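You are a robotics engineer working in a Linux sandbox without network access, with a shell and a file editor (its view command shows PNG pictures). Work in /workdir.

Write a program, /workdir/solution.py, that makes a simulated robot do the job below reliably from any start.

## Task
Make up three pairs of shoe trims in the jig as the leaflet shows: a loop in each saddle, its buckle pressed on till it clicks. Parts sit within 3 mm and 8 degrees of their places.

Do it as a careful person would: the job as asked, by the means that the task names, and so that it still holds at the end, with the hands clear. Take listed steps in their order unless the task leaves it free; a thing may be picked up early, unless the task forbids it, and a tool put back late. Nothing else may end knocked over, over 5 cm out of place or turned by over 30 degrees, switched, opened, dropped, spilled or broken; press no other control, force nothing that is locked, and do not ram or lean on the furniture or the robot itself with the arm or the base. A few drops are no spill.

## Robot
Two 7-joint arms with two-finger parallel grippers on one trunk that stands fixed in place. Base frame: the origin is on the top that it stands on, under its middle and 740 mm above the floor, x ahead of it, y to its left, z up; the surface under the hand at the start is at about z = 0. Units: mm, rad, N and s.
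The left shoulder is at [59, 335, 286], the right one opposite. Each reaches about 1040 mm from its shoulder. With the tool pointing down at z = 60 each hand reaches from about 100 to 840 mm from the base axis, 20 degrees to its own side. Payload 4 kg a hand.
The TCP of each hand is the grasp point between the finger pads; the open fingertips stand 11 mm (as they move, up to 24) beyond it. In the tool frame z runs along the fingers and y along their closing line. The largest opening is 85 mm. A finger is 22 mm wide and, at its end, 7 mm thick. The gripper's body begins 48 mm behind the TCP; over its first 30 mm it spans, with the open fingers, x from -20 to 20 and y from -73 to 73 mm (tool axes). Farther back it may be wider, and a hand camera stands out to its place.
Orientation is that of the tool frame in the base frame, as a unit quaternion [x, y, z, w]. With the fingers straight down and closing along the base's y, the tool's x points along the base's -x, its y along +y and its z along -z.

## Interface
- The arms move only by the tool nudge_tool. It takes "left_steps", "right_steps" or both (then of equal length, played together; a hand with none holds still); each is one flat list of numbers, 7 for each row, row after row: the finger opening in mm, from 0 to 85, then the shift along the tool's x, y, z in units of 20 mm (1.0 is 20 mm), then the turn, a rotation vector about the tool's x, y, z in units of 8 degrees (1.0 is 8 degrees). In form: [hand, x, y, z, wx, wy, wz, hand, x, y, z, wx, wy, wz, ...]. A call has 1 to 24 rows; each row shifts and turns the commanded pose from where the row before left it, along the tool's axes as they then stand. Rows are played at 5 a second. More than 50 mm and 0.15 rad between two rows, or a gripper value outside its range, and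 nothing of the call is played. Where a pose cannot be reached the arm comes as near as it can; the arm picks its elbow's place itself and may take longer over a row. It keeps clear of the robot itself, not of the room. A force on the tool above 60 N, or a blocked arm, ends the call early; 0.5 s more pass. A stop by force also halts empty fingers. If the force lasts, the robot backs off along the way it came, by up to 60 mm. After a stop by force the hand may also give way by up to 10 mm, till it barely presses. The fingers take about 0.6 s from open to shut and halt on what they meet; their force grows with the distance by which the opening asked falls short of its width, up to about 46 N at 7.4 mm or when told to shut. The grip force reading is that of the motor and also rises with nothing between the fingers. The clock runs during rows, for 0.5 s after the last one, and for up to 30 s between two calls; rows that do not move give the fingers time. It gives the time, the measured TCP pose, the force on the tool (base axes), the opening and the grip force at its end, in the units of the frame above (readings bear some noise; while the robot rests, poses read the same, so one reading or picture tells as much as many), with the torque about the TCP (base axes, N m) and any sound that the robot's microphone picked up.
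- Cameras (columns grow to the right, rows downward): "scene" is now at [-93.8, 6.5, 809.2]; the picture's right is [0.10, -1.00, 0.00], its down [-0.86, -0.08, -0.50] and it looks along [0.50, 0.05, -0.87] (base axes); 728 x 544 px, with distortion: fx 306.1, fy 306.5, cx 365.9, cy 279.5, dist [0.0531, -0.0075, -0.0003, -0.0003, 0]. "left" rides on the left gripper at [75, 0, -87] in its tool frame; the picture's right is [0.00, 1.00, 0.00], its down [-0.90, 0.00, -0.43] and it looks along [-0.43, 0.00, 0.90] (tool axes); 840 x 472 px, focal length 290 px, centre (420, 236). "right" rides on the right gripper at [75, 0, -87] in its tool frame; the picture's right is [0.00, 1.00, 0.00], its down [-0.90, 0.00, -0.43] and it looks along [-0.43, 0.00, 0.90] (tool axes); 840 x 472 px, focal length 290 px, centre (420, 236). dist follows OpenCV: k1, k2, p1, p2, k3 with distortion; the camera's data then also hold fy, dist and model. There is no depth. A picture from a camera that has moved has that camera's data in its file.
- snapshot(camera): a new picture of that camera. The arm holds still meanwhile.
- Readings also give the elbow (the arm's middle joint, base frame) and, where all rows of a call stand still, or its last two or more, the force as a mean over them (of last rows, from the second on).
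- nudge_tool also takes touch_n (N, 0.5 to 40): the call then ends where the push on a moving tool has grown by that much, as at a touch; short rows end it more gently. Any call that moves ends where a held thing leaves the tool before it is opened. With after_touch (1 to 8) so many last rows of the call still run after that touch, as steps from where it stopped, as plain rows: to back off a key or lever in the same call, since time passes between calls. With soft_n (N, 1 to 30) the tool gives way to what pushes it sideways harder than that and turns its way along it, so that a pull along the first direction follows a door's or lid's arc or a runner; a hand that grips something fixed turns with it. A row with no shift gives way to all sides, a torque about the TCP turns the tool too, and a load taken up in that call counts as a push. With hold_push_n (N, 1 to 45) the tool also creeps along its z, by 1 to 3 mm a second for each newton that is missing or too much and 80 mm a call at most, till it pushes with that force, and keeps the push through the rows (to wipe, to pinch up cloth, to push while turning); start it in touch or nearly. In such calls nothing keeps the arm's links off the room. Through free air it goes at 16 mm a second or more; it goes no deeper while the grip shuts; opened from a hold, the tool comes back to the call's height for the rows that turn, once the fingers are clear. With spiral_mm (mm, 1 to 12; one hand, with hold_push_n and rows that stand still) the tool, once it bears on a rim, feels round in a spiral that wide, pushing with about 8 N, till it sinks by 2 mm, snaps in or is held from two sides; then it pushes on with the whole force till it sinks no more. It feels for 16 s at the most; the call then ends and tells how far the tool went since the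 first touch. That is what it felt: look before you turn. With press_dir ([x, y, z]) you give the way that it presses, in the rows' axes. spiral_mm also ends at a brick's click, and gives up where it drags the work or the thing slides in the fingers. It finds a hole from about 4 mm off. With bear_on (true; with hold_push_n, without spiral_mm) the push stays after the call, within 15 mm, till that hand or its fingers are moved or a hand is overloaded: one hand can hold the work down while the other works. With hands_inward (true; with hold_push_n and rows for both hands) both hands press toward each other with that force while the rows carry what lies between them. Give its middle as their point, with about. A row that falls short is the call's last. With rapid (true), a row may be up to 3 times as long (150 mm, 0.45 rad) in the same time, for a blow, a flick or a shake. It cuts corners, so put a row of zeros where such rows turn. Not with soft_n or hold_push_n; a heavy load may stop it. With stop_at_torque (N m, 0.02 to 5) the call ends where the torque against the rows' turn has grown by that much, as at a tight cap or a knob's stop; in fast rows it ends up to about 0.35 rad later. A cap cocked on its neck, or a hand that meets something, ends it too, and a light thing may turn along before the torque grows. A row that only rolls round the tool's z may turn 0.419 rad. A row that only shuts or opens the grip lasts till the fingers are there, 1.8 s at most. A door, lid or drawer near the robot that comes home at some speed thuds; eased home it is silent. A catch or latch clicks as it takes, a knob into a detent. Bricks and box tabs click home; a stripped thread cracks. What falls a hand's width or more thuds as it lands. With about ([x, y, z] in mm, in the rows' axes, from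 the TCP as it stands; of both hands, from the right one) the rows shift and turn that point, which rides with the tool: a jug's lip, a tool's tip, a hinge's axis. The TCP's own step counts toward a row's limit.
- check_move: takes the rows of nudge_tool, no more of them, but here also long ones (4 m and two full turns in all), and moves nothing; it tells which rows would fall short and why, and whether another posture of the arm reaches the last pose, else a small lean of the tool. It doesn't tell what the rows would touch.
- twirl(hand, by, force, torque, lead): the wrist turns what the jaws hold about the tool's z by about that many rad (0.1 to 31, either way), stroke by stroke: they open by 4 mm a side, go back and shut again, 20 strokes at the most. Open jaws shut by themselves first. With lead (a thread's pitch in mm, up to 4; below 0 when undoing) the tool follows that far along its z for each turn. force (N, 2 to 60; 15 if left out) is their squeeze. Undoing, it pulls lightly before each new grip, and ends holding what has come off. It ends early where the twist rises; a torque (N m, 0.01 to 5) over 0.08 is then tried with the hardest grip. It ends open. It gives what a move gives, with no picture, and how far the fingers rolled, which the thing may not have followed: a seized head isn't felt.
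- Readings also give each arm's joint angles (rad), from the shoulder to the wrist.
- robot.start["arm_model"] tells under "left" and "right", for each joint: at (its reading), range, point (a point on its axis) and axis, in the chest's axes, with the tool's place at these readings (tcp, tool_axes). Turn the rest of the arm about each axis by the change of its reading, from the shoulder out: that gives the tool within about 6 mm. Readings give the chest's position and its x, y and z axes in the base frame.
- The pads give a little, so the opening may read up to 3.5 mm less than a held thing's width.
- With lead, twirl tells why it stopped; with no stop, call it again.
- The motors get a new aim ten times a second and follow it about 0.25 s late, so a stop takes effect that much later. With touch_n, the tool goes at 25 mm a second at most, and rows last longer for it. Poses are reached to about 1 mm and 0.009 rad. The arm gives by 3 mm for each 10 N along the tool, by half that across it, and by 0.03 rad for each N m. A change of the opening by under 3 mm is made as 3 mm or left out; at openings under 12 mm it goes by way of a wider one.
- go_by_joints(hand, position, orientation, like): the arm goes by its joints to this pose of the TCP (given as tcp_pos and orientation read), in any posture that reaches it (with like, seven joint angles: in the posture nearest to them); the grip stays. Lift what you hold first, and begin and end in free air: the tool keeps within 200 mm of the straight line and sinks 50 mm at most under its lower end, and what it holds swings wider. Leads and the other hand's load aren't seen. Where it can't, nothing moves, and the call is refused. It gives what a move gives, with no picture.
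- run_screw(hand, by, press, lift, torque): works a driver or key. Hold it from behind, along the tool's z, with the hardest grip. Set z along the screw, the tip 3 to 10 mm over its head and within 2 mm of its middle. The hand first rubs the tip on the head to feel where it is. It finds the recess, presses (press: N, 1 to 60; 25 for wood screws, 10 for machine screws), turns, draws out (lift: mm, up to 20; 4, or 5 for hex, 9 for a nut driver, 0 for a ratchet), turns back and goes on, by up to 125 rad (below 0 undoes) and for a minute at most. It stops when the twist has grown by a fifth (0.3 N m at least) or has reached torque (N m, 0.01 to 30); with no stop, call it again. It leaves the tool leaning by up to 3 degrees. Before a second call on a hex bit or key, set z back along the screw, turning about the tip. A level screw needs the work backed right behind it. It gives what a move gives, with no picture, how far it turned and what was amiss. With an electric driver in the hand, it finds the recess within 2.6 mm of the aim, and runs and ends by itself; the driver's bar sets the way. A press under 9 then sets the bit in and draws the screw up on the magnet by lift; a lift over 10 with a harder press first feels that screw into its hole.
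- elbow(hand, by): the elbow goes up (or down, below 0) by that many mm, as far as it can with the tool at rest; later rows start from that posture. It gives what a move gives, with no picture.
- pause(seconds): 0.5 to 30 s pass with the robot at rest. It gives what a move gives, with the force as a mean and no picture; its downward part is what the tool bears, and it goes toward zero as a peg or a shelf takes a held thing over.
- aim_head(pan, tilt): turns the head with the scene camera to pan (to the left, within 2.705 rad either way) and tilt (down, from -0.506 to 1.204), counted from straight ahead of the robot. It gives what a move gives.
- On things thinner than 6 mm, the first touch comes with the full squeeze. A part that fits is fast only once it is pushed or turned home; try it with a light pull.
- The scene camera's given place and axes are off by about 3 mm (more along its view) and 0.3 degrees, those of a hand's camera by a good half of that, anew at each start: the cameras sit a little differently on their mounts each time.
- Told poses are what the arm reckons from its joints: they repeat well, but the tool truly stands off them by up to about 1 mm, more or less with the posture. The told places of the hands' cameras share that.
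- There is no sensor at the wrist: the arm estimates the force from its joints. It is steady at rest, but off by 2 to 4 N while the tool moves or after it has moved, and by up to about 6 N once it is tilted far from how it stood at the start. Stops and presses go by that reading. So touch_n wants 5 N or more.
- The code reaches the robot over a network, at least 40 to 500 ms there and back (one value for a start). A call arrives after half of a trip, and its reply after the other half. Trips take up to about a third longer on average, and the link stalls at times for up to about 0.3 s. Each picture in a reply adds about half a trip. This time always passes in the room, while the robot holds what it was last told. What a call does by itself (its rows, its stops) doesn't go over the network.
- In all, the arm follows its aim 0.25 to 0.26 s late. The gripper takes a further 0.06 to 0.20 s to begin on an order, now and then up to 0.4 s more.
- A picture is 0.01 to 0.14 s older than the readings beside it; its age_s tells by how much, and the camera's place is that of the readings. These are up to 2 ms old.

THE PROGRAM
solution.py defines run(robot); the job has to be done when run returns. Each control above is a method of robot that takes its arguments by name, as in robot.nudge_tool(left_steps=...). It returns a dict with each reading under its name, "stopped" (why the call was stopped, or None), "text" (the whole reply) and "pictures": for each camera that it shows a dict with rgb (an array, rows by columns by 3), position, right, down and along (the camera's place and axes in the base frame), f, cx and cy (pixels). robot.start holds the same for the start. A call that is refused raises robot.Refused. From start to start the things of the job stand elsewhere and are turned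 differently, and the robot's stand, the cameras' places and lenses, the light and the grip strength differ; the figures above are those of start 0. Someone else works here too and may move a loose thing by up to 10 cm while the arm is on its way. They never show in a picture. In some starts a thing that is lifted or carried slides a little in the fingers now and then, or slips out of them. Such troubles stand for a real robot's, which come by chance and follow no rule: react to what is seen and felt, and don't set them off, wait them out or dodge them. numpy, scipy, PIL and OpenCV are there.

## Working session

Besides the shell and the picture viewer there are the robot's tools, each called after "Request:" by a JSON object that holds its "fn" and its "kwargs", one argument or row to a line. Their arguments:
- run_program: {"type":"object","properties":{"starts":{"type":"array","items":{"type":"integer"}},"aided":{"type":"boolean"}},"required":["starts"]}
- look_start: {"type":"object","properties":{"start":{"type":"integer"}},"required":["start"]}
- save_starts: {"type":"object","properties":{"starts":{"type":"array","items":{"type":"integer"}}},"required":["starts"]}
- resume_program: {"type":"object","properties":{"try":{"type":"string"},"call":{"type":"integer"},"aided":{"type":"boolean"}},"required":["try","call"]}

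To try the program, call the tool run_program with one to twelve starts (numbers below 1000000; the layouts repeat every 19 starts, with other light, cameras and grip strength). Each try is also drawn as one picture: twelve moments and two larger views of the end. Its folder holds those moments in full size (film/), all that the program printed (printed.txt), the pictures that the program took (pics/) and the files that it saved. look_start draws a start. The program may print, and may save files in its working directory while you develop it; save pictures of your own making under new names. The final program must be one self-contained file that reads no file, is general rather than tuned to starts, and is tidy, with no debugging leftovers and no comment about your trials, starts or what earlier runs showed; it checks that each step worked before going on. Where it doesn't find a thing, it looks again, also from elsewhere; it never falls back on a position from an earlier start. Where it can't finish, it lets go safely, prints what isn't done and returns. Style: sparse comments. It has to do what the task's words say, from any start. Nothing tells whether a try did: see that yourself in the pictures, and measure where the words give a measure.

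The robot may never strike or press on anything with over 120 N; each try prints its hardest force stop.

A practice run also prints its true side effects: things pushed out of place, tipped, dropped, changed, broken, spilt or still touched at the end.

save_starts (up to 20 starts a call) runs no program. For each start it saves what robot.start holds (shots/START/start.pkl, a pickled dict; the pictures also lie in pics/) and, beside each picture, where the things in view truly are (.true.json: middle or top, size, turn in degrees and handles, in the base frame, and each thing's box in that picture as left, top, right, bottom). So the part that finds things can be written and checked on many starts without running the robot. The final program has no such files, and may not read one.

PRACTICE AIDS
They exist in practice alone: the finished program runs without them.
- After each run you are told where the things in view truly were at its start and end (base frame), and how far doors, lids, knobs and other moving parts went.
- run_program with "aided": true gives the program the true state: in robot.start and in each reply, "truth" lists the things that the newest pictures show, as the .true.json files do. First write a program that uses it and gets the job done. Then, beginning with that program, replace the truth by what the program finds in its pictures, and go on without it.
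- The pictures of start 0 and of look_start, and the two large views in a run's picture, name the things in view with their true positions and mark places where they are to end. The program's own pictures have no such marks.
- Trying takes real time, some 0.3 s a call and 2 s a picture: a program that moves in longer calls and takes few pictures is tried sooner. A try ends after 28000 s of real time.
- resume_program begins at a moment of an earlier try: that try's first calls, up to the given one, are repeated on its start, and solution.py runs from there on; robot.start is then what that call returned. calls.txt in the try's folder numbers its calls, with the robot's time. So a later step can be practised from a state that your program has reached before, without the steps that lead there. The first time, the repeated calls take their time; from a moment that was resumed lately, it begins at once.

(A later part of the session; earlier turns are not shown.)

```bash
cd /workdir; cat src/p4_match.py src/p5_room.py src/p6_arm.py
```

```text
# ---------------------------------------------------------------- finding things

def edge_field(views, area, step, z):
    """The direction of the edges that lie at height z, as a doubled angle, averaged over the views."""
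    total, count = 0, 0
    for view in views:
        top, known = view.from_above(view.image, area, step, z)
        top = np.log(top + 20)
        gx, gy = cv2.Sobel(top, -1, 0, 1) / 8, cv2.Sobel(top, -1, 1, 0) / 8
        xx, yy, xy = dot(gx, gx), dot(gy, gy), dot(gx, gy)
        total = total + np.dstack([xx - yy, 2 * xy]) * (known / (xx + yy + .04 ** 2))[..., None]
        count = count + known
    return (total / np.maximum(count, 1)[..., None]).astype('f4')


def match(field, points, weights, step, blur):
    """For every cell, the weighted sum of the field at these points when they are placed there."""
    half = int(norm(points[:, :2]).max() / step) + 2
    kernel = np.zeros((2 * half + 1, 2 * half + 1), 'f4')
    np.add.at(kernel, tuple(np.round(points[:, :2] / step + half).astype(int).T), weights)
    return cv2.GaussianBlur(cv2.filter2D(field, -1, kernel, borderType=cv2.BORDER_CONSTANT), (0, 0), blur / step)


def edge_match(field, points, tangents, step):
    angle = 2 * np.arctan2(tangents[:, 1], tangents[:, 0])
    return -sum(match(field[..., c], points, wave(angle), step, step / 2) for c, wave in enumerate((np.cos, np.sin)))


def colour_field(views, colour, area, step, z):
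    """How much of this colour there is at height z, trusting near and steep views the most."""
    total, count = 0, 1e-3
    for view in views:
        top, known = view.from_above(view.likeness(colour), area, step, z)
        eye = view.camera[:3, 3]
        weight = known * (eye[2] / (dot(cells(area, step) - eye[:2], cells(area, step) - eye[:2]) + eye[2] ** 2) * 300) ** 2
        total, count = total + weight * top, count + weight
    return (total / count).astype('f4')


def peaks(scores, area, step, yaws, count, apart):
    """The best places in a stack of score maps, one map for each yaw: a list of (score, pose)."""
    best, xy, found = scores.max(0), cells(area, step), []
    for _ in range(count):
        i = np.unravel_index(best.argmax(), best.shape)
        found.append((best[i], pose([*xy[i], 0], Z * yaws[scores[:, i[0], i[1]].argmax()])))
        best = np.where(norm(xy - xy[i]) < apart, -np.inf, best)
    return found


def spot_fixture(shape, views, area, step, yaws, count=1):
    level = abs(shape.points[:, 2:] - shape.levels).argmin(1)
    fields = [edge_field(views, area, step, z) for z in shape.levels]
    scores = np.array([sum(edge_match(field, moved(T, shape.points[level == k]), turned(T, shape.tangents[level == k]), step)
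                           for k, field in enumerate(fields)) for T in spin(Z, yaws)])
    return peaks(scores / len(shape.points), area, step, yaws, count, 120)


def spot_part(shape, colour, views, area, step, z, count=1):
    field, yaws = colour_field(views, colour, area, step, z), np.arange(0, 180, 12) * DEG
    beside = shape.points + 5.5 * shape.outward
    beside = beside[abs(beside[:, :2]).max(1) > 17]
    points = np.concatenate([shape.face, beside])
    weights = np.r_[np.full(len(shape.face), 1 / len(shape.face)), np.full(len(beside), -.8 / len(beside))]
    scores = np.array([match(field, moved(T, points), weights, step, 1.5) for T in spin(Z, yaws)])
    return [(score, pose(Z * z) @ T) for score, T in peaks(scores, area, step, yaws, count, 26)]


TINTS = np.array([[.3, .3, .3], [3, -3, 0], [0, 2, -2]], 'f4').T


def edge_hints(view, shape, points, tangents, reach, colour=None):
    """Search across each model edge for the edge in the picture.

    Gives how many pixels away it is, how that changes as the point moves, and how strong the edge is.
    """
    camera = view.camera
    uv = view.pixels(points)
    along = unit(view.pixels(points + .2 * tangents) - uv)
    across = along[..., ::-1] * [1, -1]
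    p = moved(inv(camera), points)
    depth = np.maximum(p[..., 2:], 1)
    rate = turned(camera, np.concatenate([across, -dot(across, p[..., :2])[..., None] / depth], -1)) * view.focal[0] / depth
    step = .5 if reach < 4 else 1
    steps = np.arange(-reach - 3, reach + 3.01, step)
    line = uv[..., None, :] + steps[:, None] * across[..., None, :]
    profile = sum(view.sample(view.image, line + k * along[..., None, :]) for k in (-1, 0, 1)) / 3
    if shape is BUCKLE:
        slope = contrast = norm(np.gradient(np.log(profile + 10) @ TINTS, step, axis=-2))
    else:
        slope = norm(np.gradient(profile, step, axis=-2))
        contrast = slope / (profile.mean(-1) + 25)
    crest = (slope >= np.roll(slope, 1, -1)) & (slope >= np.roll(slope, -1, -1)) & (abs(steps) <= reach)
    merit = crest * np.minimum(contrast, .15) * np.exp(-(steps / reach) ** 2)
    merit[shape.bright[:, None] & (np.gradient(profile.sum(-1), axis=-1) < 0)] *= .1
    if colour:
        like, k = view.sample(view.likeness(colour), line), round(1.5 / step)
        merit = merit * (.15 + .85 * np.clip(np.roll(like, k, -1) - .6 * np.roll(like, -k, -1), 0, 1))
    k = np.clip(merit.argmax(-1), 1, len(steps) - 2)[..., None]
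    before, at, after = (np.take_along_axis(slope, k + d, -1)[..., 0] for d in (-1, 0, 1))
    offset = steps[k[..., 0]] + step * np.clip(.5 * (before - after) / np.minimum(before - 2 * at + after, -1e-6), -1, 1)
    return offset, rate, np.clip(merit.max(-1) / .06, 0, 1), view.shows(uv) & (p[..., 2] > 30)


def solve(jacobian, offsets, weights, scale, stiffness):
    """A robust least-squares step."""
    step = np.zeros(jacobian.shape[:-2] + jacobian.shape[-1:])
    for width in (3 * scale, scale, scale, scale):
        w = weights / (1 + ((offsets - dot(jacobian, step[..., None, :])) / width) ** 2) ** 2
        weighted = np.swapaxes(jacobian * w[..., None], -1, -2)
        step = np.linalg.solve(weighted @ jacobian + np.diag(stiffness), weighted @ offsets[..., None])[..., 0]
    return step


def twist_rates(T, points, rate):
    """How the offsets change as the frame T shifts along and turns about its own axes."""
    rate = turned(inv(T), rate)
    return np.concatenate([rate, np.cross(moved(inv(T), points), rate)], -1)


FLAT = np.array([.1, .1, 1e9, 1e12, 1e12, 100])
LEVEL = np.array([.3, .3, .3, 1e12, 1e12, 100])
PLANAR = np.array([.3, .3, 1e9, 1e12, 1e12, 100])
PINCHED = np.array([.3, .3, .3, 1e12, 100, 100])
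FREE = np.array([.3, .3, .3, 100, 100, 100])


def calibrate(lens, views, jig):
    """Fit the camera's seat on the hand and the jig's pose together. Gives that pose and the share of edges that agree."""
    for reach in (6, 6, 4, 3, 3, 2, 1.5, 1.5):
        found = []
        for view in views:
            points, tangents, visible = JIG.outline(moved(inv(jig), view.camera[None, :3, 3]))
            points = moved(jig, points)
            offset, rate, strength, shown = edge_hints(view, JIG, points, turned(jig, tangents), reach)
            rates = np.hstack([twist_rates(jig, points, rate), -twist_rates(view.camera, points, rate)])
            found.append((rates, offset, strength * visible * shown, visible * shown))
        rates, offsets, weights, counted = map(np.concatenate, zip(*found))
        step = solve(rates, offsets, weights, reach / 3, np.r_[FLAT, 1, 1, 1, 3e4, 3e4, 3e4])
        jig, lens.offset = jig @ pose(step[:3], step[3:6]), lens.offset @ pose(step[6:9], step[9:])
    return jig, (weights * (abs(offsets) < .6)).sum() / max(counted.sum(), 1)


def refine(shape, views, poses, reaches, stiffness=FREE, colour=None):
    """Pull each of the poses onto the edges in the views. Gives them, and how well each point of the outline agrees.

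    A seventh unknown lets the outline swell or shrink, since shiny rims look thinner than they are.
    """
    for reach in reaches:
        found = []
        for view in views:
            points, tangents, visible = shape.outline(moved(inv(poses), view.camera[None, :3, 3]))
            points = moved(poses, points)
            offset, rate, strength, shown = edge_hints(view, shape, points, turned(poses, tangents), reach, colour)
            rates = np.concatenate([twist_rates(poses, points, rate), norm(rate)[..., None]], -1)
            found.append((rates, offset, strength * visible * shown, visible * shown))
        rates, offsets, weights, counted = (np.concatenate(column, 1) for column in zip(*found))
        step = solve(rates, offsets, weights, reach / 3, np.r_[stiffness, shape.firmness * len(views)])
        poses = poses @ pose(step[:, :3], step[:, 3:6])
    agree = weights * np.exp(-((offsets - dot(rates, step[:, None])) / .8) ** 2)
    sides = np.tile(shape.sides, len(views)).astype(float)
    seen = counted @ sides.T
    weakest = np.where(seen > 2, agree @ sides.T / np.maximum(seen, 1), 1).min(1)
    overall = agree.sum(1) / np.maximum(counted.sum(1), .5 * len(shape.points))
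    return poses, overall * np.sqrt(np.minimum(1, weakest / .35 + .1))


def adjusted(shape, views, T, reaches=(5, 4, 3, 2, 2)):
    """The fixture's pose as these views have it, or the old one if they don't show it well."""
    if not views:
        return T
    poses, scores = refine(shape, views, T[None], reaches, FLAT)
    return poses[0] if scores[0] > .3 and norm(poses[0, :3, 3] - T[:3, 3]) < 7 else T


def around(T, radius):
    return T[0, 3] - radius, T[0, 3] + radius, T[1, 3] - radius, T[1, 3] + radius


def coloured(shape, colour, views, poses):
    """How much of the part's face has this colour."""
    uv = [view.pixels(moved(poses, shape.face)) for view in views]
    shown = np.array([view.shows(p) for view, p in zip(views, uv)])
    like = np.array([view.sample(view.likeness(colour), p) for view, p in zip(views, uv)])
    return (like * shown).sum((0, 2)) / np.maximum(shown.sum((0, 2)), len(shape.face) / 3)


LEANS = pose(turn=np.array([(0, 0, 0), (22, 0, 0), (-22, 0, 0), (0, 18, 0), (0, -18, 0), (50, 0, 0), (-50, 0, 0)]) * DEG)
LIES = np.concatenate([LEANS, spin(X, np.pi) @ LEANS, spin(X, np.array([90, -90]) * DEG)])
NUDGES = pose(np.array([(0, 0, 0), X, -X, Y, -Y]))


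def levelled(T):
    """The same pose with its tilt taken out."""
    return pose(T[:3, 3], Z * np.arctan2(T[1, 0], T[0, 0]))


def best_fit(shape, colour, views, poses, stages, stiffness=FREE):
    """Refine the poses in stages of (reaches, how many to keep). Gives the best one and its score."""
    for reaches, keep in stages:
        poses, agree = refine(shape, views, poses, reaches, stiffness, colour)
        scores = agree * np.sqrt(coloured(shape, colour, views, poses))
        best = np.argsort(-scores)[:keep]
        poses, scores = poses[best], scores[best]
    return poses[0], scores[0]


def fit_part(shape, colour, views, near, radius=24):
    """Find the part near there, however it lies. Gives its pose and a score."""
    spots = [spot_part(shape, colour, views, around(near, radius + 45), 1.5, z, 3) for z in (6, 15, 24, 33)]
    spots = sorted(((s, T) for level in spots for s, T in level if norm(T[:2, 3] - near[:2, 3]) < radius), key=lambda spot: -spot[0])
    spots = np.array([T for _, T in spots[:2]] + [levelled(near)])
    starts = np.concatenate([*(spots[:, None] @ LIES), near[None]])
    T, score = best_fit(shape, colour, views, starts, (((8, 6, 5), 12), ((4, 3, 3), 4), ((2, 2, 2), 1)))
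    if shape is BUCKLE:
        starts = np.concatenate([levelled(T) @ NUDGES, spots])
        flat, flat_score = best_fit(shape, colour, views, starts, (((4, 3, 3, 2, 2), 1),), LEVEL)
        if flat_score > .86 * score:
            return flat, flat_score
    return T, score


def best_views(views, T, count=3):
    """The nearest views that show this place whole."""
    rim = moved(pose(T[:3, 3]), ring(28, 0))
    showing = [view for view in views if view.shows(view.pixels(rim)).mean() > .8]
    return sorted(showing, key=lambda view: norm(view.camera[:3, 3] - T[:3, 3]))[:count]


# ---------------------------------------------------------------- keeping clear

def ring(radius, z):
    angle = np.arange(8) * np.pi / 4
    return np.stack([radius * np.cos(angle), radius * np.sin(angle), np.full(8, z)], 1)


def paired(points, opening):
    one = points + [0, opening / 2, fingertip(opening)]
    return np.concatenate([one, one * [1, -1, 1]])


def fingertips(opening):
    return paired(grid((-11, -5.5, 0, 5.5, 11), (0, 3.5, 7), (0,)), opening)


def fingers(opening):
    """Points on the two fingers, in the tool frame."""
    shaft = np.concatenate([grid((-11, 11), (0, 7), (-5, -12, -20, -29)), grid((-8, 0, 8), (13,), (-5, -12, -20, -29)),
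                            grid((-18, 0, 18), (2, 20), (-38,)), grid((-13, 13), (33,), (-42,))])
    return np.concatenate([fingertips(opening), paired(shaft, opening)])


HAND_BODY = np.concatenate([grid((-20, 20), (-35, 0, 35), (-48,)), grid((-14, 14), (-73, 73), (-55, -90)),
                            grid((63, 92), (-16, 16), (-83,)), grid((102,), (-16, 16), (-105,)),
                            grid((-57,), (-20, 20), (-80, -120)), grid((50, 85), (-52, 0, 52), (-140,)),
                            ring(40, -100), ring(40, -150), ring(44, -200), ring(46, -255), ring(48, -310)])


def disc(radius):
    return cv2.getStructuringElement(cv2.MORPH_ELLIPSE, (2 * radius + 1,) * 2)


def index(points):
    i = np.clip(np.round(points[..., 0] - AREA[0]), 0, AREA[1] - AREA[0] - 1)
    j = np.clip(np.round(points[..., 1] - AREA[2]), 0, AREA[3] - AREA[2] - 1)
    return i.astype(int), j.astype(int)


def gap(heights, points):
    """How far the lowest of these points is above what lies under it."""
    return (points[..., 2] - heights[index(points)]).min(-1)


def robot_heights():
    xy = cells(AREA, 1)
    heights = np.zeros(xy.shape[:2], 'f4')
    heights[norm(xy) < 48] = 100
    heights[(xy[..., 0] < -15) & (abs(xy[..., 1]) < 30)] = 900
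    heights[norm(abs(xy - [60, 0]) - [0, 330]) < 48] = 340
    return heights


def leaflet_heights(view, beyond):
    """The leaflets are the white things behind the jig; they lean back from their lower edges."""
    area, step = (beyond, AREA[1], AREA[2], AREA[3]), 4
    top, known = view.from_above(view.rgb / view.lens.table, area, step, 0)
    white = ((top.min(2) > 1.22) & (top.max(2) < 1.3 * top.min(2)) & known).astype('u1')
    white = cv2.morphologyEx(white, cv2.MORPH_CLOSE, np.ones((5, 5), 'u1'))
    white = cv2.morphologyEx(white, cv2.MORPH_OPEN, np.ones((3, 5), 'u1'))
    front = np.where(white.any(0), beyond + step * white.argmax(0), AREA[1] - 30).repeat(step)
    return np.clip(2.2 * (np.arange(AREA[0], AREA[1])[:, None] - front + 8), 0, 275).astype('f4')


def stamp_fixture(heights, shape, T):
    for low, high in shape.boxes[np.argsort(shape.boxes[:, 1, 2])]:
        corners = moved(T, rectangle(low[0], high[0], low[1], high[1], 0)[:, 0])
        corners = np.round((corners[:, 1::-1] - [AREA[2], AREA[0]]) * 16).astype('i4')
        cv2.fillConvexPoly(heights, corners, float(high[2]), shift=4)


class Item:
    def __init__(self, shape, colour, T, score=1):
        self.shape, self.colour, self.pose, self.score = shape, colour, T, score

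    def distance(self, T):
        return norm(self.pose[:3, 3] - T[:3, 3])


class Room:
    """What stands on the table, as far as it is known."""

    def __init__(self, scene, jig):
        self.jig, self.rests, self.loose, self.seated = jig, [], [], {}
        self.walls = np.maximum(robot_heights(), leaflet_heights(scene, jig[0, 3] + 90))
        self.clutter = np.zeros_like(self.walls)
        self.ceiling = np.maximum(cv2.dilate(self.walls, disc(12)) + 12, 72)

    def seat(self, shape, saddle):
        return self.jig @ pose(SADDLES[saddle] + Z * shape.seat)

    def heights(self, without=()):
        heights = np.zeros_like(self.walls)
        for shape, T in [(REST, T) for T in self.rests] + [(JIG, self.jig)]:
            stamp_fixture(heights, shape, T)
        for item in [*self.loose, *self.seated.values()]:
            if item not in without:
                skin = moved(item.pose, item.shape.skin)
                np.maximum.at(heights, index(skin), skin[:, 2])
        return np.maximum(heights, self.walls)

    def settle(self, item):
        """A part can't lie inside what it lies on: raise it if its fit says so."""
        under = cv2.erode(self.heights(self.loose), disc(2))
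        item.pose = pose(Z * np.clip(-.3 - gap(under, moved(item.pose, item.shape.skin)), 0, 3)) @ item.pose

    def find_rests(self, views, area):
        spots = spot_fixture(REST, views, area, 2.5, np.arange(0, 180, 3) * DEG, 5)
        spots = [T for score, T in spots if score > .3 and norm(T[:3, 3] - self.jig[:3, 3]) > 130]
        self.rests = [adjusted(REST, best_views(views, T, 4), T) for T in spots]

    def find_parts(self, views, area):
        found = []
        for shape, colours in WANTED.items():
            for colour in colours:
                for hint, near in spot_part(shape, colour, views, area, 2, 14 if shape is LOOP else 22, 8):
                    showing = best_views(views, near)
                    if hint > .12 and showing and self.walls[index(near[:3, 3])] < 15:
                        found.append(Item(shape, colour, *fit_part(shape, colour, showing, near)))
        self.loose = []
        for item in sorted(found, key=lambda item: -item.score / item.shape.sure):
            known = any(item.distance(other.pose) < 16 or (item.colour == other.colour and item.distance(other.pose) < 27)
                        for other in self.loose)
            known |= any(item.distance(other.pose) < 12 for other in self.seated.values() if other.colour == item.colour)
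            if item.score > .45 * item.shape.sure and -3 < item.pose[2, 3] < 80 and not known:
                self.loose.append(item)
                self.settle(item)

    def find_clutter(self, views, area):
        """Whatever is neither bare table nor known counts as an obstacle, and so does what was not seen."""
        bare = np.zeros(self.walls.shape, bool)
        seen = (colour_field(views, 'table', area, 2, 0) > .35).repeat(2, 0).repeat(2, 1)
        i, j = index(np.array([area[0], area[2]]))
        bare[i:i + seen.shape[0], j:j + seen.shape[1]] = seen
        unknown = ~bare & (cv2.dilate(self.heights(), disc(12)) == 0)
        self.clutter = 66 * cv2.morphologyEx(unknown.astype('f4'), cv2.MORPH_OPEN, disc(3))


# ---------------------------------------------------------------- arms

UPPER_ARM, FOREARM, HAND_LENGTH = 420.8, 314.4, 309.5
SWIVELS = np.array([0, 15, -15, 32, -32]) * DEG


def zyz(R, sign):
    """Angles about z, y and z that make up these rotations, with the middle one of the given sign."""
    return (np.arctan2(sign * R[..., 1, 2], sign * R[..., 0, 2]), sign * np.arccos(np.clip(R[..., 2, 2], -1, 1)),
            np.arctan2(sign * R[..., 2, 1], -sign * R[..., 2, 0]))


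class Arm:
    def __init__(self, robot, name):
        self.robot, self.name, self.lens = robot, name, Lens()
        self.side = 1 if name == 'left' else -1
        self.shoulder = np.array([60, 330 * self.side, 286])
        self.signs = np.array([-self.side, 1, self.side, 1, self.side, 1, self.side])
        self.limits = np.array(robot.start['arm_model'][name]['range'])
        self.reading, self.sounds, self.load = robot.start, [], np.zeros((0, 3))
        self.aim, self.opening = self.tool, min(85, self.width)

    @property
    def tool(self):
        return pose(self.reading[f'{self.name}_tcp_pos'], Rotation.from_quat(self.reading[f'{self.name}_orientation']).as_rotvec())

    @property
    def joints(self):
        return np.array(self.reading[f'{self.name}_joint angles'])

    @property
    def width(self):
        return self.reading[f'{self.name}_grip_width']

    def tool_at(self, joints):
        a = np.moveaxis(joints * self.signs, -1, 0)
        return (pose(self.shoulder) @ spin(Z, a[0]) @ spin(Y, a[1]) @ pose(Z * UPPER_ARM, a[2][..., None] * Z) @ spin(Y, a[3])
                @ pose(Z * FOREARM, a[4][..., None] * Z) @ spin(Y, a[5]) @ pose(Z * HAND_LENGTH, (a[6] + np.pi)[..., None] * Z))

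    def postures(self, tools):
        """Ten postures for each tool pose, with a cost for each that is infinite where it is out of reach."""
        tools = tools[..., None, :, :]
        wrist = tools[..., :3, 3] - HAND_LENGTH * tools[..., :3, 2] - self.shoulder
        bend = np.arccos(np.clip((dot(wrist, wrist) - UPPER_ARM ** 2 - FOREARM ** 2) / (2 * UPPER_ARM * FOREARM), -1, 1))
        lean = np.arccos(unit(wrist)[..., 2]) - np.arctan2(FOREARM * np.sin(bend), UPPER_ARM + FOREARM * np.cos(bend))
        swivel = np.tile(SWIVELS, 2)
        upper = spin(unit(wrist), swivel) @ spin(Z, np.arctan2(wrist[..., 1], wrist[..., 0])) @ spin(Y, lean)
        hand = inv(upper @ spin(Y, bend)) @ tools @ spin(Z, np.pi)
        q = np.stack(np.broadcast_arrays(*zyz(upper, np.where(upper[..., 2, 0] > 0, -1, 1)), bend,
                                         *zyz(hand, np.repeat([1, -1], len(SWIVELS)))), -1) * self.signs
        room = np.minimum(q - self.limits[:, 0], self.limits[:, 1] - q)
        awkward = np.hypot(np.sin(np.minimum(abs(q[..., 5]), 1)), .5 * np.cos(q[..., 4]))
        cost = (abs(swivel) + abs(q[..., 2]) + 4 * np.maximum(0, .3 - room[..., [4, 5, 6]]).sum(-1)
                + 4 * np.maximum(0, .1 - room[..., 3]) + 5 * np.maximum(0, .4 - awkward))
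        return q, np.where((room > [.1, .1, .1, .025, .1, .1, .1]).all(-1) & (bend > .4) & (abs(q[..., 0]) < 2.2), cost, np.inf)

    def travel(self, joints):
        return abs(joints - self.joints).max(-1)

    def note(self, reading):
        self.reading = reading
        if reading.get('heard'):
            self.sounds.append(str(reading['heard']))
        if reading['stopped']:
            self.aim = self.tool
        return not reading['stopped']

    def clicked(self):
        return any('snap' in sound or 'click' in sound for sound in self.sounds)

    def route(self, goal, clear):
        """Postures by which the joints can get to the goal while the hand stays clear, or None."""
        def free(a, b, leaving=False):
            n = int(abs(b - a).max() / .025) + 2
            tools = self.tool_at(a + (b - a) * np.linspace(0, 1, n)[:, None])
            ok = clear(tools)
            if leaving:
                ok |= (norm(tools[:, :3, 3] - tools[0, :3, 3]) < 50) & (np.cumsum(ok) == 0) & (tools[:, 2, 3] > tools[0, 2, 3] - 2)
            return ok.all()

        start = self.joints
        if free(start, goal, True):
            return [goal]
        tools = self.tool_at(start + (goal - start) * np.array([[.5], [.2], [.8], [0], [1]]))
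        shifts = grid((0, -70, -140, 70), (0,), (30, 90, 180, 280))
        vias = (pose(shifts[np.argsort(norm(shifts))])[:, None] @ tools).reshape(-1, 4, 4)
        q, cost = self.postures(vias[clear(vias)])
        cost = cost + abs(q - start).max(-1) + abs(q - goal).max(-1)
        for via, costs in zip(q, cost):
            if costs.min() < np.inf and free(start, via[costs.argmin()], True) and free(via[costs.argmin()], goal):
                return [via[costs.argmin()], goal]
        return None

    def swing(self, goal, clear):
        """Go to this posture through free air. False if there is no way or the move was cut short."""
        for q in self.route(goal, clear) or ():
            T = self.tool_at(q)
            try:
                reading = self.robot.go_by_joints(hand=self.name, position=T[:3, 3].tolist(), like=q.tolist(),
                                                  orientation=Rotation.from_matrix(T[:3, :3]).as_quat().tolist())
            except self.robot.Refused:
                return False
            self.aim = T
            if not self.note(reading) or norm(self.tool[:3, 3] - T[:3, 3]) > 5:
                return False
            if q is goal:
                return True
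        return False

    def rows(self, target, step):
        change = inv(self.aim) @ target
        shift, turn = change[:3, 3], rotvec(change)
        n = int(np.clip(np.ceil(max(norm(shift) / step, norm(turn) / .1)), 1, 24))
        shifts = turned(spin(-turn, np.arange(n) / n), shift[None] / n)[:, 0]
        return np.column_stack([np.full(n, self.opening), shifts / 20, np.tile(turn / n / (8 * DEG), (n, 1))]).ravel().tolist()

    def slide(self, target, step=20, **options):
        """Go to this pose in a straight line. False if the move was cut short."""
        reading = self.robot.nudge_tool(**{f'{self.name}_steps': self.rows(target, step)}, **options)
        self.aim = target
        return self.note(reading)

    def can_slide(self, target):
        return 'fall short' not in self.robot.check_move(**{f'{self.name}_steps': self.rows(target, 10)})['text']

    def stay(self, rows, **options):
        return self.note(self.robot.nudge_tool(**{f'{self.name}_steps': [float(self.opening), 0, 0, 0, 0, 0, 0] * rows}, **options))

    def grip(self, opening):
        self.opening = opening
        return self.stay(3)

    def view(self):
        return View(self.robot.snapshot(camera=self.name)['pictures'][self.name], self.lens, self.width)
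```

```bash
cd /workdir; cat src/p7_plan.py
```

```text
# ---------------------------------------------------------------- planning

DOWN, HALF_TURN = spin(Y, np.pi), spin(Z, np.array([0, np.pi]))
REGRASP = 5


def grips(axis, width, rim, spots, depths, skews):
    """Ways to pinch a part across this axis: tool poses in its frame, their widths and their costs."""
    g = grid(range(len(spots)), np.arange(0, 360, 6) * DEG, depths, (0, np.pi), np.array(skews) * DEG)
    spots, tip, skew = spots[g[:, 0].astype(int)], fingertip(width), g[:, 4]
    aside = width / 2 * np.sin(abs(skew))
    tools = (pose(spots, g[:, 1:2] * axis) @ spin(Z, np.pi / 2 * axis[0]) @ DOWN @ spin(X, skew)
             @ pose((g[:, 2] + aside - tip)[:, None] * Z, g[:, 3:4] * Z))
    contact = moved(inv(tools), rim)
    hold = (np.clip((tip - contact[..., 2] - aside[:, None]) / (max(depths) / 3), 0, 1) * (abs(contact[..., 0]) < 11)).sum(1)
    cost = 4 * np.maximum(0, 1 - hold / 20) + .04 * norm(spots[:, :2]) + 5 * abs(skew)
    return tools[hold > 7], np.full((hold > 7).sum(), width), cost[hold > 7]


GRIPS = {
    LOOP: [np.concatenate(column) for column in zip(
        grips(Y, 29, loop_arch(np.arange(-32, 33), 0, 1.4), loop_arch(np.array([0, 7, -7, 14, -14, 21, -21]), 0, 1.4),
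              (3.5, 5.5, 7.8, 11), (0, 15, -15)),
        grips(X, 65.6, grid((0,), range(-14, 15), (-3.4,)), grid((0,), (0, 6, -6), (-3.4,)), (1, 2, 4, 7, 11), (0, 8, -8, 16, -16)))],
    BUCKLE: grips(Y, 29, grid(np.r_[-11:-5:.5, 5.5:11.5:.5], (0,), (.9,)), np.array([.9 * Z]), (2.1, 4, 6), (0, 12, -12)),
}


def lean(tools):
    return np.arccos(np.clip(-tools[..., 2, 2], -1, 1))


def hand_points(opening):
    return np.concatenate([fingers(opening), HAND_BODY])


def hover(tools, points, along):
    """The tool poses drawn back, in the given directions, until the hand is above everything on the table."""
    rise = np.maximum(76 - moved(tools, points)[..., 2].min(-1), 30)
    return pose(along * (rise / along[..., 2])[..., None]) @ tools


def posture(arm, tools, above):
    """The best posture for hovering from which the arm can also go down to the tool pose, and its cost."""
    (low, cost), (high, extra) = arm.postures(tools), arm.postures(above)
    cost = np.where(abs(high - low).max(-1) < 1, cost + .3 * extra + .15 * arm.travel(high), np.inf)
    return np.take_along_axis(high, cost.argmin(-1)[..., None, None], -2)[..., 0, :], cost.min(-1)


class Planner:
    """Weighs up how to take one part and where to put it: into its saddle, or on the table for a better grip."""

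    def __init__(self, room, arms, item, saddle, failures):
        self.room, self.arms, self.item, self.saddle, self.failures = room, arms, item, saddle, failures
        self.shape = item.shape
        self.heights = room.heights([item, room.seated.get((LOOP, saddle))])
        self.grown = [cv2.dilate(self.heights, disc(radius)) for radius in (1, 3)]
        self.lies = spin(X, np.array([0, 90, -90, 180] if self.shape is LOOP else [0]) * DEG)
        self.lies[:, 2, 3] = -turned(self.lies, self.shape.skin)[..., 2].min(1)
        self.turns = np.array([1, 2, 2, 3][:len(self.lies)])
        self.stages = None

    def tightness(self, tools, *openings):
        """A cost for how closely the hand passes other things; infinite where it would run into them."""
        digits = moved(tools, np.concatenate([fingertips(opening) for opening in openings[:-1]] + [fingers(openings[-1])]))
        body = moved(tools, HAND_BODY)
        exact, close, roomy = (gap(heights, digits) for heights in (self.heights, *self.grown))
        cost = .6 * np.clip(1.2 - roomy, 0, 4) + 2.5 * np.clip(.6 - close, 0, 3) + 4 * np.maximum(0, -exact)
        cost += 4 * (np.minimum(gap(self.room.clutter, digits), gap(self.room.clutter, body)) < 0)
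        return np.where((exact > -2.5) & (gap(self.grown[1], body) > 4), cost, np.inf)

    def distrust(self, arm, tools):
        """A cost for being like a move that has failed before."""
        cost = np.zeros(tools.shape[:-2])
        for name, T in self.failures:
            apart = norm(tools[..., :3, 3] - T[:3, 3]) / 40 + norm(norm(tools[..., :3, :3] - T[:3, :3])) / .6
            cost += (name == arm.name) * 4 * np.exp(-apart ** 2)
        return cost

    def access(self, arm, tools, opening, along, load=None):
        """Hovering postures for these tool poses, and the cost of getting there."""
        points = hand_points(opening) if load is None else np.concatenate([hand_points(opening), load])
        above = hover(tools, points, along)
        q, cost = posture(arm, tools, above)
        cost = cost + self.distrust(arm, tools) + np.maximum(0, -arm.side * tools[..., 1, 3] - 80) / 100
        return q, np.where(gap(self.room.ceiling, moved(above, points)) > 0, cost, np.inf)

    def seating(self, arm, grips):
        """For each grip and both ways round: the hovering posture and the cost of going straight into the saddle."""
        tools = self.room.seat(self.shape, self.saddle) @ HALF_TURN @ grips[:, None]
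        fits = (abs(grips[:, 1, 1]) > .9) & (lean(grips) < (26 if self.shape is LOOP else 13) * DEG)
        cost = 2 * lean(grips) + 6 * abs(grips[:, 1, 2]) + .03 * abs(grips[:, 0, 3] + grips[:, 0, 2] * 20)
        if self.shape is BUCKLE:
            # Fingertips that reach below the buckle would meet the loop before the prongs do.
            overhang = -moved(grips, fingertips(29))[..., 2].min(-1)
            fits, cost = fits & (overhang < 3.2), cost + np.maximum(0, overhang - 1.4)
        q, costs = np.zeros((len(grips), 2, 7)), np.full((len(grips), 2), np.inf)
        if fits.any():
            q[fits], costs[fits] = self.access(arm, tools[fits], 29, Z, self.shape.box * [1, 1, 0] + 32 * Z)
            costs[fits] += cost[fits, None] + self.tightness(tools[fits], 29, 40)
        return q, costs

    def laying(self, grips, width):
        """For each grip and each way to lie on the table: its cost, and how far the part has to fall."""
        tools = self.lies @ grips[:, None]
        fall = np.maximum(0, 1 - moved(tools, fingertips(width))[..., 2].min(-1))
        cost = REGRASP * self.turns + lean(tools) + .25 * fall
        return np.where((lean(tools) < 52 * DEG) & (fall < 8), cost, np.inf), fall

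    def free_places(self):
        """For each way to lie, poses on bare table from which the part can be taken further, with their costs."""
        bare = (np.maximum(self.heights, self.room.clutter) == 0).astype('u1')
        spots = grid(range(140, 500, 20), range(AREA[2], AREA[3], 20), (0,))
        space = cv2.distanceTransform(bare, cv2.DIST_L2, 5)[index(spots)]
        way = .002 * (norm(spots - self.item.pose[:3, 3]) + norm(spots - self.room.jig[:3, 3])) + .03 * np.maximum(0, 65 - space)
        best = [i for i in np.argsort(way) if space[i] > 42 and i % 2 == 0][:90]
        places = (pose(spots[best])[:, None] @ spin(Z, np.arange(0, 360, 30) * DEG)).reshape(-1, 4, 4)
        way, stages = way[best].repeat(12), []
        seaters = [arm for arm in self.arms if self.seating(arm, spin(Y, np.array([-6, 0, 6]) * DEG) @ DOWN @ pose(-23.5 * Z))[1].min() < np.inf]
        for lie, angle in zip(self.lies, (0, -45, 45, 135)):
            grip = spin(X, angle * DEG) @ spin(Z, np.pi / 2) @ DOWN @ pose(-18 * Z) if angle else DOWN @ pose(-22.4 * Z)
            tools, opening = (places @ lie @ grip)[:, None] @ HALF_TURN, 78 if angle else 41
            tools[..., 2, 3] += 3 + 6 * bool(angle)
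            onward = np.min([self.access(arm, tools, opening, -tools[..., :3, 2])[1] for arm in (self.arms if angle else seaters or self.arms)], 0)
            stages.append((places @ lie, way + (onward + self.tightness(tools, opening)).min(1)))
        return stages

    def staging(self, arm, grip, width):
        """The best place on the table for a part held like this: (cost, the part's pose, hovering posture)."""
        self.stages = self.stages or self.free_places()
        options = [(np.inf, None, None)]
        (costs,), (falls,) = self.laying(grip[None], width)
        for (places, onward), cost, fall in zip(self.stages, costs, falls):
            if cost < np.inf and np.isfinite(onward).any():
                places, onward = pose(fall * Z) @ places[onward < np.inf], onward[onward < np.inf]
                q, access = self.access(arm, places @ grip, width, Z, moved(inv(grip), self.shape.box))
                total = cost + onward + access + self.tightness(places @ grip, width, width + 12)
                options.append((total.min(), places[total.argmin()], q[total.argmin()]))
        return min(options, key=lambda option: option[0])

    def grasp(self, arms, bias):
        """The best way to take the part: (arm, grip, width, opening, hovering posture), or None."""
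        grips, widths, costs = GRIPS[self.shape]
        options = []
        for width, margin in itertools.product(np.unique(widths), (6.5, 4, 2.5)):
            chosen = (widths == width) & (lean(self.item.pose @ grips) < 55 * DEG)
            some, opening = grips[chosen], width + 2 * margin
            tools = self.item.pose @ some
            cost = costs[chosen] + lean(tools) + .25 * (6.5 - margin) + self.tightness(tools, width, width + margin, opening)
            kept = np.argsort(cost)[:min(np.isfinite(cost).sum(), 900)]
            some, tools, cost = some[kept], tools[kept], cost[kept]
            for arm in arms if len(some) else ():
                q, access = self.access(arm, tools, opening, -tools[:, :3, 2])
                direct, laid = self.seating(arm, some)[1].min(1), self.laying(some, width)[0].min(1)
                for i in np.flatnonzero(access + np.minimum(direct, laid) < np.inf):
                    options.append((cost[i] + access[i] + bias(arm), direct[i], laid[i] + 1, (arm, some[i], width, opening, q[i])))
        options.sort(key=lambda option: option[0] + min(option[1:3]))
        best, weighed = (np.inf, None), []
        for cost, direct, laid, plan in options:
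            if cost + min(direct, laid) > best[0] - .3 or len(weighed) > 25:
                break
            arm, grip, width = plan[:3]
            if direct > laid and not any(arm is other and norm(grip[:3, :3] - like[:3, :3]).max() < .15 for other, like in weighed):
                weighed.append((arm, grip))
                direct = min(direct, self.staging(arm, grip, width)[0])
            best = min(best, (cost + direct, plan), key=lambda option: option[0])
        return best[1]
```

```bash
cd /workdir; cat src/p8_job.py; cat devtail.py
```

```text
# ---------------------------------------------------------------- the job

class Job:
    def __init__(self, robot):
        self.robot = robot
        self.arms = [Arm(robot, 'left'), Arm(robot, 'right')]
        self.active, self.room = None, None
        self.failures, self.doubts, self.stale = [], [], True

    # ---- getting about

    def clear(self, arm):
        points = np.concatenate([hand_points(arm.opening), arm.load])
        return lambda tools: gap(self.room.ceiling, moved(tools, points)) > 0

    def reach(self, arm, tools, cost):
        """Go to the cheapest of these tool poses that can be reached."""
        q, costs = arm.postures(tools)
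        costs = costs + .5 * arm.travel(q) + np.where(self.clear(arm)(tools), cost, np.inf)[:, None]
        for _ in range(8):
            i, j = np.unravel_index(costs.argmin(), costs.shape)
            if costs[i, j] == np.inf:
                break
            if arm.swing(q[i, j], self.clear(arm)):
                return True
            costs = costs + 3 * np.exp(-norm(q - q[i, j]) ** 2)
        return False

    def park(self, arm):
        places = pose(grid((210, 300), (590 * arm.side,), (300,)))[:, None] @ spin(Z, np.arange(0, 360, 30) * DEG) @ DOWN
        return self.reach(arm, places.reshape(-1, 4, 4), 0)

    def use(self, arm):
        if arm is not self.active:
            self.park(next(other for other in self.arms if other is not arm))
        self.active = arm
        return arm

    def nearer(self, point):
        return self.arms[0 if point[1] > self.room.jig[1, 3] / 2 else 1]

    # ---- looking

    def look(self, arm, target, distance, seen=(), twist=0):
        """A picture of the target, from a direction unlike those of the views already seen. None if there is no way."""
        g = grid(np.array([0, 14, 28, 40]) * DEG, np.arange(0, 360, 30) * DEG, np.arange(0, 360, 30) * DEG, (1, 1.3))
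        g = g[(g[:, 0] > 0) | (g[:, 1] == 0)]
        rays = pose(target) @ spin(Z, g[:, 1]) @ spin(Y, np.pi - g[:, 0]) @ spin(Z, g[:, 2]) @ pose(-Z * distance * g[:, 3:])
        tools = rays @ spin(X, -14 * DEG) @ inv(CAMERA)
        cost = .7 * lean(tools) + g[:, 0] + 5 * (g[:, 3] - 1)
        for view in seen:
            apart = np.arccos(np.clip(rays[:, :3, 2] @ unit(target - view.camera[:3, 3]), -1, 1))
            cost += 4 * np.exp(-apart / (20 * DEG)) + twist * np.maximum(0, rays[:, :3, 0] @ view.camera[:3, 0]) ** 2
        sight = target + (rays[:, None, :3, 3] - target) * np.linspace(.3, 1, 15)[:, None]
        cost[gap(self.room.ceiling, sight + 45 * Z) < 0] = np.inf
        return arm.view() if self.reach(self.use(arm), tools, cost) else None

    def looks(self, arm, target, distance, count, seen=(), twist=0):
        views = list(seen)
        for _ in range(count):
            view = self.look(arm, target, distance, views, twist)
            views += [view] if view else []
        return views

    def find_jig(self):
        picture = self.robot.start['pictures']['scene']
        for pan in (None, 0, .5, -.5):
            if pan is not None:
                self.robot.aim_head(pan=pan, tilt=1.05)
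                picture = self.robot.snapshot(camera='scene')['pictures']['scene']
            scene = View(picture, Lens())
            scene.lens.learn_table([scene])
            (score, jig), = spot_fixture(JIG, [scene], (60, 600, -650, 650), 2, np.arange(-45, 46, 3) * DEG)
            if score > .36:
                self.room = Room(scene, jig)
                return True
        return False

    def calibrate(self, arm):
        """Learn how the hand's camera sits, from views of the jig."""
        views, jig = [], self.room.jig
        for count in (4, 2, 2):
            views = self.looks(arm, jig[:3, 3] + 25 * Z, 210, count, views, twist=2)
            if len(views) < 3:
                continue
            arm.lens.offset = np.eye(4)
            yaws = np.arctan2(jig[1, 0], jig[0, 0]) + np.arange(-4, 5) * DEG
            found, score = calibrate(arm.lens, views, spot_fixture(JIG, views, around(jig, 150), 1.5, yaws)[0][1])
            if score > .5:
                self.room.jig = found
                return views
        raise Stuck(f'the {arm.name} hand camera could not make out the jig')

    def survey(self):
        """Look over the table round the jig and note all that lies there. Each round looks from other places."""
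        middle, rounds = int(self.room.jig[1, 3]), len(self.doubts)
        shift, height = ((0, 320), (60, 270), (-70, 270))[rounds % 3]
        area, views = (20, 580, max(middle - 560, -800), min(middle + 560, 800)), []
        spots = grid((150, 380), middle + shift + np.arange(-400, 401, 200), (10,))
        for arm in sorted(self.arms, key=lambda arm: arm is not self.active):
            own = [] if arm.lens.table is not None else self.calibrate(arm)
            todo = [spot for spot in spots if self.nearer(spot) is arm]
            while todo:
                todo.sort(key=lambda spot: -norm(spot - arm.tool[:3, 3]))
                own += self.looks(arm, todo.pop(), height, 1)
            if arm.lens.table is None:
                arm.lens.learn_table(own)
            views += own
        self.room.find_rests(views, area)
        self.room.find_parts(views, area)
        self.room.find_clutter(views, area)
        self.stale = False

    def inspect(self, arm, item):
        """Look at the part closely until its pose is certain. Gives the views, or None if it isn't there."""
        shape, views, score = item.shape, [], 0
        for count in (2, 1, 1):
            views = self.looks(arm, item.pose[:3, 3], 185, count, views)
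            if len(views) > 1:
                T, score = fit_part(shape, item.colour, views, item.pose)
                if score < .3 * shape.sure or (score > shape.sure and (shape is LOOP or T[2, 2] > .99)):
                    break
        if score < .72 * shape.sure:
            return None
        self.room.jig = adjusted(JIG, views, self.room.jig)
        self.room.rests = [adjusted(REST, views, rest) for rest in self.room.rests]
        item.pose, item.score = T, score
        self.room.settle(item)
        return views

    def held(self, arm, item, grip):
        """Look at the part in the hand. Gives the view and the grip as seen, which is None if the hand is empty."""
        view, shape = arm.view(), item.shape
        if arm.width < 15:
            return view, None
        slides = grid((0, 4, -4, 9, -9), (0,), (0, 4, -4))
        starts = arm.tool @ pose(Z * 22) @ (pose(slides)[:, None] @ spin(Y, np.array([0, 12, -12]) * DEG)).reshape(-1, 4, 4)
        starts = starts @ pose(Z * -22) @ inv(grip)
        square = abs(grip[1, 1]) > .99
        if shape is LOOP:
            shape = shape.squeezed(abs(grip[:2, 1]).argmax(), arm.width)
        kept, kept_score = best_fit(shape, item.colour, [view], starts[:1], (((3, 2, 2), 1),), PLANAR)
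        T, score = best_fit(shape, item.colour, [view], starts, (((6, 4, 3), 6), ((3, 2, 2), 1)), PINCHED if square else FREE)
        return view, inv(T if score > max((1.03 if item.shape is LOOP else 1.4) * kept_score, .4 * shape.sure) else kept) @ arm.tool

    # ---- handling

    def fail(self, arm, tool):
        self.failures.append((arm.name, tool))
        return False

    def withdraw(self, arm, along):
        points = np.concatenate([hand_points(arm.opening), arm.load])
        return arm.slide(hover(arm.aim, points, along), step=12)

    def release(self, arm, opening):
        arm.grip(min(85, opening))
        arm.load = arm.load[:0]
        self.withdraw(arm, -arm.aim[:3, 2])

    def pick(self, item, saddle):
        """Take the part up. Gives (arm, grip, width), or None."""
        def plan(arms):
            return Planner(self.room, self.arms, item, saddle, self.failures).grasp(arms, lambda arm: .6 * (arm is not self.active))

        arm = (plan(self.arms) or [self.nearer(item.pose[:3, 3])])[0]
        views = self.inspect(arm, item)
        if views is None:
            self.doubts.append(item)
            self.stale = True
            return None
        chosen = plan(self.arms)
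        if chosen and chosen[0] is not arm:
            arm = chosen[0]
            views = self.inspect(arm, item)
            chosen = views and plan([arm])
        if not chosen:
            self.doubts.append(item)
            return None
        _, grip, width, opening, q = chosen
        tool = item.pose @ grip
        self.use(arm).grip(opening)
        if not arm.swing(q, self.clear(arm)) or not arm.can_slide(tool):
            return self.fail(arm, tool)
        T, score = best_fit(item.shape, item.colour, [arm.view()], item.pose @ NUDGES, (((4, 3, 2, 2), 1),), PLANAR)
        if score < .4 * item.shape.sure or item.distance(T) > 3.5:
            return self.fail(arm, tool)
        arm.slide(tool @ pose(-Z * 25), touch_n=15)
        arm.slide(tool, step=3, touch_n=6)
        if norm(arm.tool[:3, 3] - tool[:3, 3]) > 3:
            self.withdraw(arm, -tool[:3, 2])
            return self.fail(arm, tool)
        grip = inv(item.pose) @ arm.tool
        arm.grip(width - (5 if item.shape is LOOP else 9))
        if not width - 6 < arm.width < width + 2:
            self.release(arm, opening)
            return self.fail(arm, tool)
        arm.load = moved(inv(grip), item.shape.box)
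        self.withdraw(arm, unit(Z - tool[:3, 2]))
        return arm, grip, width

    def lower(self, arm, tool):
        """Bring the hand down to this pose until it touches. Gives how far above it the hand stands then."""
        arm.slide(pose(Z * 14) @ tool, step=10, touch_n=15)
        arm.slide(pose(Z * -3) @ tool, step=2, touch_n=6)
        return arm.tool[2, 3] - tool[2, 3]

    def lay_aside(self, arm, item, grip, width, planner):
        """Put the part on bare table, to be taken again in a better way."""
        for _ in range(5):
            cost, place, q = planner.staging(arm, grip, width)
            if cost == np.inf:
                break
            tool = place @ grip
            if arm.swing(q, self.clear(arm)) and arm.can_slide(tool):
                if self.lower(arm, tool) < 7 or arm.width < 15:
                    self.stale |= arm.width < 15
                    item.pose = place
                    return self.release(arm, width + 12)
                self.withdraw(arm, Z)
            self.fail(arm, tool)
        self.put_back(arm, item, grip, width)

    def put_back(self, arm, item, grip, width):
        tool = item.pose @ grip
        above = hover(tool, np.concatenate([hand_points(arm.opening), arm.load]), Z)
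        if not self.reach(arm, above[None], 0):
            tool = pose(-Z * (moved(arm.tool, arm.load)[:, 2].min())) @ arm.tool
            self.stale = True
        self.lower(arm, tool)
        self.release(arm, width + 8)
        self.fail(arm, tool)

    def aim(self, arm, item, grip, saddle):
        """From above the saddle: the grip as it now is, and the tool pose that seats the part."""
        view, grip = self.held(arm, item, grip)
        if grip is None:
            return None, None
        self.room.jig = adjusted(JIG, [view], self.room.jig)
        tools = self.room.seat(item.shape, saddle) @ HALF_TURN @ grip
        return grip, tools[(tools[:, :3, 0] @ arm.tool[:3, 0]).argmax()]

    def press(self, arm):
        """Press harder and harder until the buckle clicks."""
        arm.sounds.clear()
        down, start = (-arm.tool[2, :3]).tolist(), arm.tool[2, 3]
        for force in (12, 19, 26, 33, 39, 45):
            arm.stay(6, hold_push_n=force, press_dir=down)
            if arm.clicked() or arm.tool[2, 3] < start - 4:
                break
        arm.stay(6, hold_push_n=2, press_dir=down)
        arm.aim = arm.tool
        return arm.clicked()

    def deliver(self, arm, item, grip, width, saddle):
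        """Put the held part into its saddle if the grip allows that, else on the table. True once it is seated."""
        planner = Planner(self.room, self.arms, item, saddle, self.failures)
        _, grip = self.held(arm, item, grip)
        for offset in SEARCH:
            if grip is None:
                break
            (q,), (cost,) = planner.seating(arm, grip[None])
            if cost.min() > 2 * REGRASP:
                break
            if not arm.swing(q[cost.argmin()], self.clear(arm)):
                self.fail(arm, self.room.seat(item.shape, saddle) @ HALF_TURN[cost.argmin()] @ grip)
                continue
            grip, tool = self.aim(arm, item, grip, saddle)
            if grip is None or planner.seating(arm, grip[None])[1].min() > 2 * REGRASP:
                break
            if not arm.can_slide(tool):
                self.fail(arm, tool)
                continue
            height = self.lower(arm, pose(offset @ self.room.jig[:3, :3].T) @ tool)
            if height < 1.5 if item.shape is LOOP else height < 2.4 and self.press(arm):
                self.release(arm, 40)
                item.pose = self.room.seat(item.shape, saddle)
                return True
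            self.withdraw(arm, Z)
        if grip is None or arm.width < 15:
            arm.load, self.stale = arm.load[:0], True
            arm.grip(40)
        else:
            self.lay_aside(arm, item, grip, width, planner)
        return False

    def choose(self, shape, colour):
        def promise(item):
            doubts = sum(other.shape is shape and item.distance(other.pose) < 20 for other in self.doubts)
            return min(item.score / shape.sure, 1) + .002 * item.pose[2, 3] - .2 * doubts

        for _ in range(3):
            if self.stale:
                self.survey()
            items = [item for item in self.room.loose if item.shape is shape and item.colour == colour and promise(item) > .2]
            if items:
                return max(items, key=promise)
            self.doubts.append(Item(None, colour, np.eye(4)))
            self.stale = True
        return None

    def fill(self, shape, saddle):
        for _ in range(12):
            item = self.choose(shape, WANTED[shape][saddle % 3])
            if item is None:
                return
            taken = self.pick(item, saddle)
            if taken and self.deliver(taken[0], item, *taken[1:], saddle):
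                self.room.loose.remove(item)
                self.room.seated[shape, saddle] = item
                return

    def work(self):
        if not self.find_jig():
            raise Stuck('the jig was not found')
        for shape in (LOOP, BUCKLE):
            for saddle in range(len(SADDLES)):
                self.fill(shape, saddle)
        for arm in self.arms:
            self.park(arm)


SEARCH = np.array([(0, 0, 0), (0, 0, 0), (1.4, 0, 0), (-1.4, 0, 0), (0, 1.4, 0), (0, -1.4, 0)])


class Stuck(Exception):
    pass


def run(robot):
    job = Job(robot)
    job.work()


import builtins, pickle, time, traceback
from PIL import Image, ImageDraw
np.set_printoptions(precision=1, suppress=True, linewidth=250)
def log(*a): builtins.print(*a, file=open('log.txt', 'a'))
def P(T): return 'None' if T is None else '%s y%.1f t%.1f' % (T[:3, 3], np.degrees(np.arctan2(T[1, 0], T[0, 0])), np.degrees(np.arccos(np.clip(T[2, 2], -1, 1))))
def Gs(G):
    if G is None: return 'None'
    I = inv(G); return 'part-in-tool %s pitch %.1f roll %.1f' % (I[:3, 3], np.degrees(np.arctan2(I[0, 2], -I[2, 2])), np.degrees(np.arcsin(I[1, 2])))
class Proxy:
    def __init__(s, r): s.r = r; s.start = r.start; s.Refused = r.Refused; s.n = 0; s.t = 0; s.truth = None
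    def __getattr__(s, k):
        def f(**kw):
            s.n += 1
            try: out = getattr(s.r, k)(**kw)
            except s.r.Refused as e:
                log('   REFUSED', s.n, k, np.array(kw.get('position', 0)), str(e)[:160]); raise
            s.t = out.get('time', s.t)
            h = kw.get('hand') or kw.get('camera') or ('left' if 'left_steps' in kw else 'right')
            if h + '_tcp_pos' in out:
                builtins.print(s.n, k[:5], h[0], out[h + '_tcp_pos'], 'F', out[h + '_ft_force'], 'w', out[h + '_grip_width'], out[h + '_grasp_force'], kw.get(h + '_steps', [''])[0], {a: b for a, b in kw.items() if a in ('touch_n', 'hold_push_n', 'spiral_mm')} or '', out.get('heard') or '', str(out.get('stopped') or '')[:12] + str(out.get('stopped') or '')[30:90], file=open('all.txt', 'a'))
            if k == 'snapshot': s.truth = out.get('truth')
            if k == 'check_move':
                if 'fall short' in out['text']: log('   SHORT', s.n, out['text'][:200])
            elif out.get('heard') or (out.get('stopped') and 'as much as was asked' not in str(out['stopped'])): log('   #%d' % s.n, k, 'stopped:', str(out.get('stopped'))[:150], 'heard:', out.get('heard'))
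            return out
        return f
DUMP = []
def hook(cls, name, after):
    f = getattr(cls, name)
    def g(self, *a, **k):
        r = f(self, *a, **k); after(self, r, *a); return r
    setattr(cls, name, g)
def crop(v, shape, T, txt, r=80):
    u = v.pixels(T[None, :3, 3])[0].astype(int)
    im = Image.fromarray(v.rgb).crop((u[0] - r, u[1] - r, u[0] + r, u[1] + r)).resize((4 * r, 4 * r), Image.BICUBIC); d = ImageDraw.Draw(im)
    Q, _, vis = shape.outline(moved(inv(T), v.camera[None, :3, 3]))
    for a, b in (v.pixels(moved(T, Q))[vis] - u + r + .5) * 2: d.rectangle([a - .5, b - .5, a + .5, b + .5], fill=(0, 255, 0))
    d.text((2, 2), txt, fill=(255, 255, 0)); im.save('c%04d_%s.png' % (R.n, txt.split()[0]))
def truth_of(T):
    ts = [t for t in R.truth or () if t['name'] in ('slotted loop', 'pronged buckle')]
    if not ts: return ''
    t = min(ts, key=lambda t: norm(T[:3, 3] - t['centre'])); return 'err %s %.1f tilt %s' % (T[:3, 3] - t['centre'], (np.degrees(np.arctan2(T[1, 0], T[0, 0])) - t['yaw'] + 90) % 180 - 90, t['tilt'])
def h_held(job, r, arm, item, grip):
    v, G = r; log('  #%d held w%.1f' % (R.n, arm.width), Gs(G), '| was', Gs(grip), truth_of(arm.tool @ inv(G)) if G is not None else '')
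    if G is not None: crop(v, item.shape, arm.tool @ inv(G), 'held')
    DUMP.append(dict(n=R.n, rgb=v.rgb, told=v.told, focal=v.focal, centre=v.centre, opening=v.opening, offset=v.lens.offset, table=v.lens.table, tool=arm.tool, grip=grip, G=G, shape=item.shape.name, colour=item.colour, jig=job.room.jig, truth=R.truth))
hook(Job, 'held', h_held)
hook(Job, 'survey', lambda job, r: log('#%d t%.0f SURVEY' % (R.n, R.t), len(job.room.rests), 'rests;', '; '.join('%s %s %.2f %s' % (i.colour, i.shape.name[0], i.score, i.pose[:3, 3].round().astype(int)) for i in job.room.loose)))
hook(Job, 'choose', lambda job, r, shape, colour: log('#%d t%.0f choose' % (R.n, R.t), colour, shape.name, r and P(r.pose)))
hook(Job, 'inspect', lambda job, r, arm, item: log('  #%d inspect' % R.n, arm.name, r and '%d views %.2f %s %s' % (len(r), item.score, P(item.pose), truth_of(item.pose))))
hook(Job, 'pick', lambda job, r, *a: log('  #%d pick' % R.n, r and '%s w%.0f lean %.0f' % (r[0].name, r[2], lean(a[0].pose @ r[1]) / DEG)))
hook(Job, 'fail', lambda job, r, arm, tool: log('  #%d FAIL' % R.n, traceback.extract_stack()[-3].name, traceback.extract_stack()[-3].lineno, arm.name, P(tool), 'at', arm.tool[:3, 3], 'w', arm.width))
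hook(Job, 'lower', lambda job, r, arm, tool: log('  #%d lower h %.1f' % (R.n, r), P(tool), 'off', (arm.tool - tool)[:2, 3], 'F', arm.reading[arm.name + '_ft_force']))
hook(Job, 'press', lambda job, r, arm: log('  #%d press' % R.n, r, 'z %.1f' % arm.tool[2, 3]))
hook(Job, 'lay_aside', lambda job, r, arm, item, *a: log('  #%d laid' % R.n, P(item.pose)))
hook(Job, 'deliver', lambda job, r, *a: log('  #%d deliver' % R.n, r))
_run = run
def run(robot):
    global R
    R = Proxy(robot); t0 = time.time()
    try: _run(R)
    except Exception: log(traceback.format_exc()); builtins.print(traceback.format_exc()[-300:])
    log('END calls %d time %.0f real %.0f' % (R.n, R.t, time.time() - t0))
    pickle.dump(DUMP, open('held.pkl', 'wb'))
```

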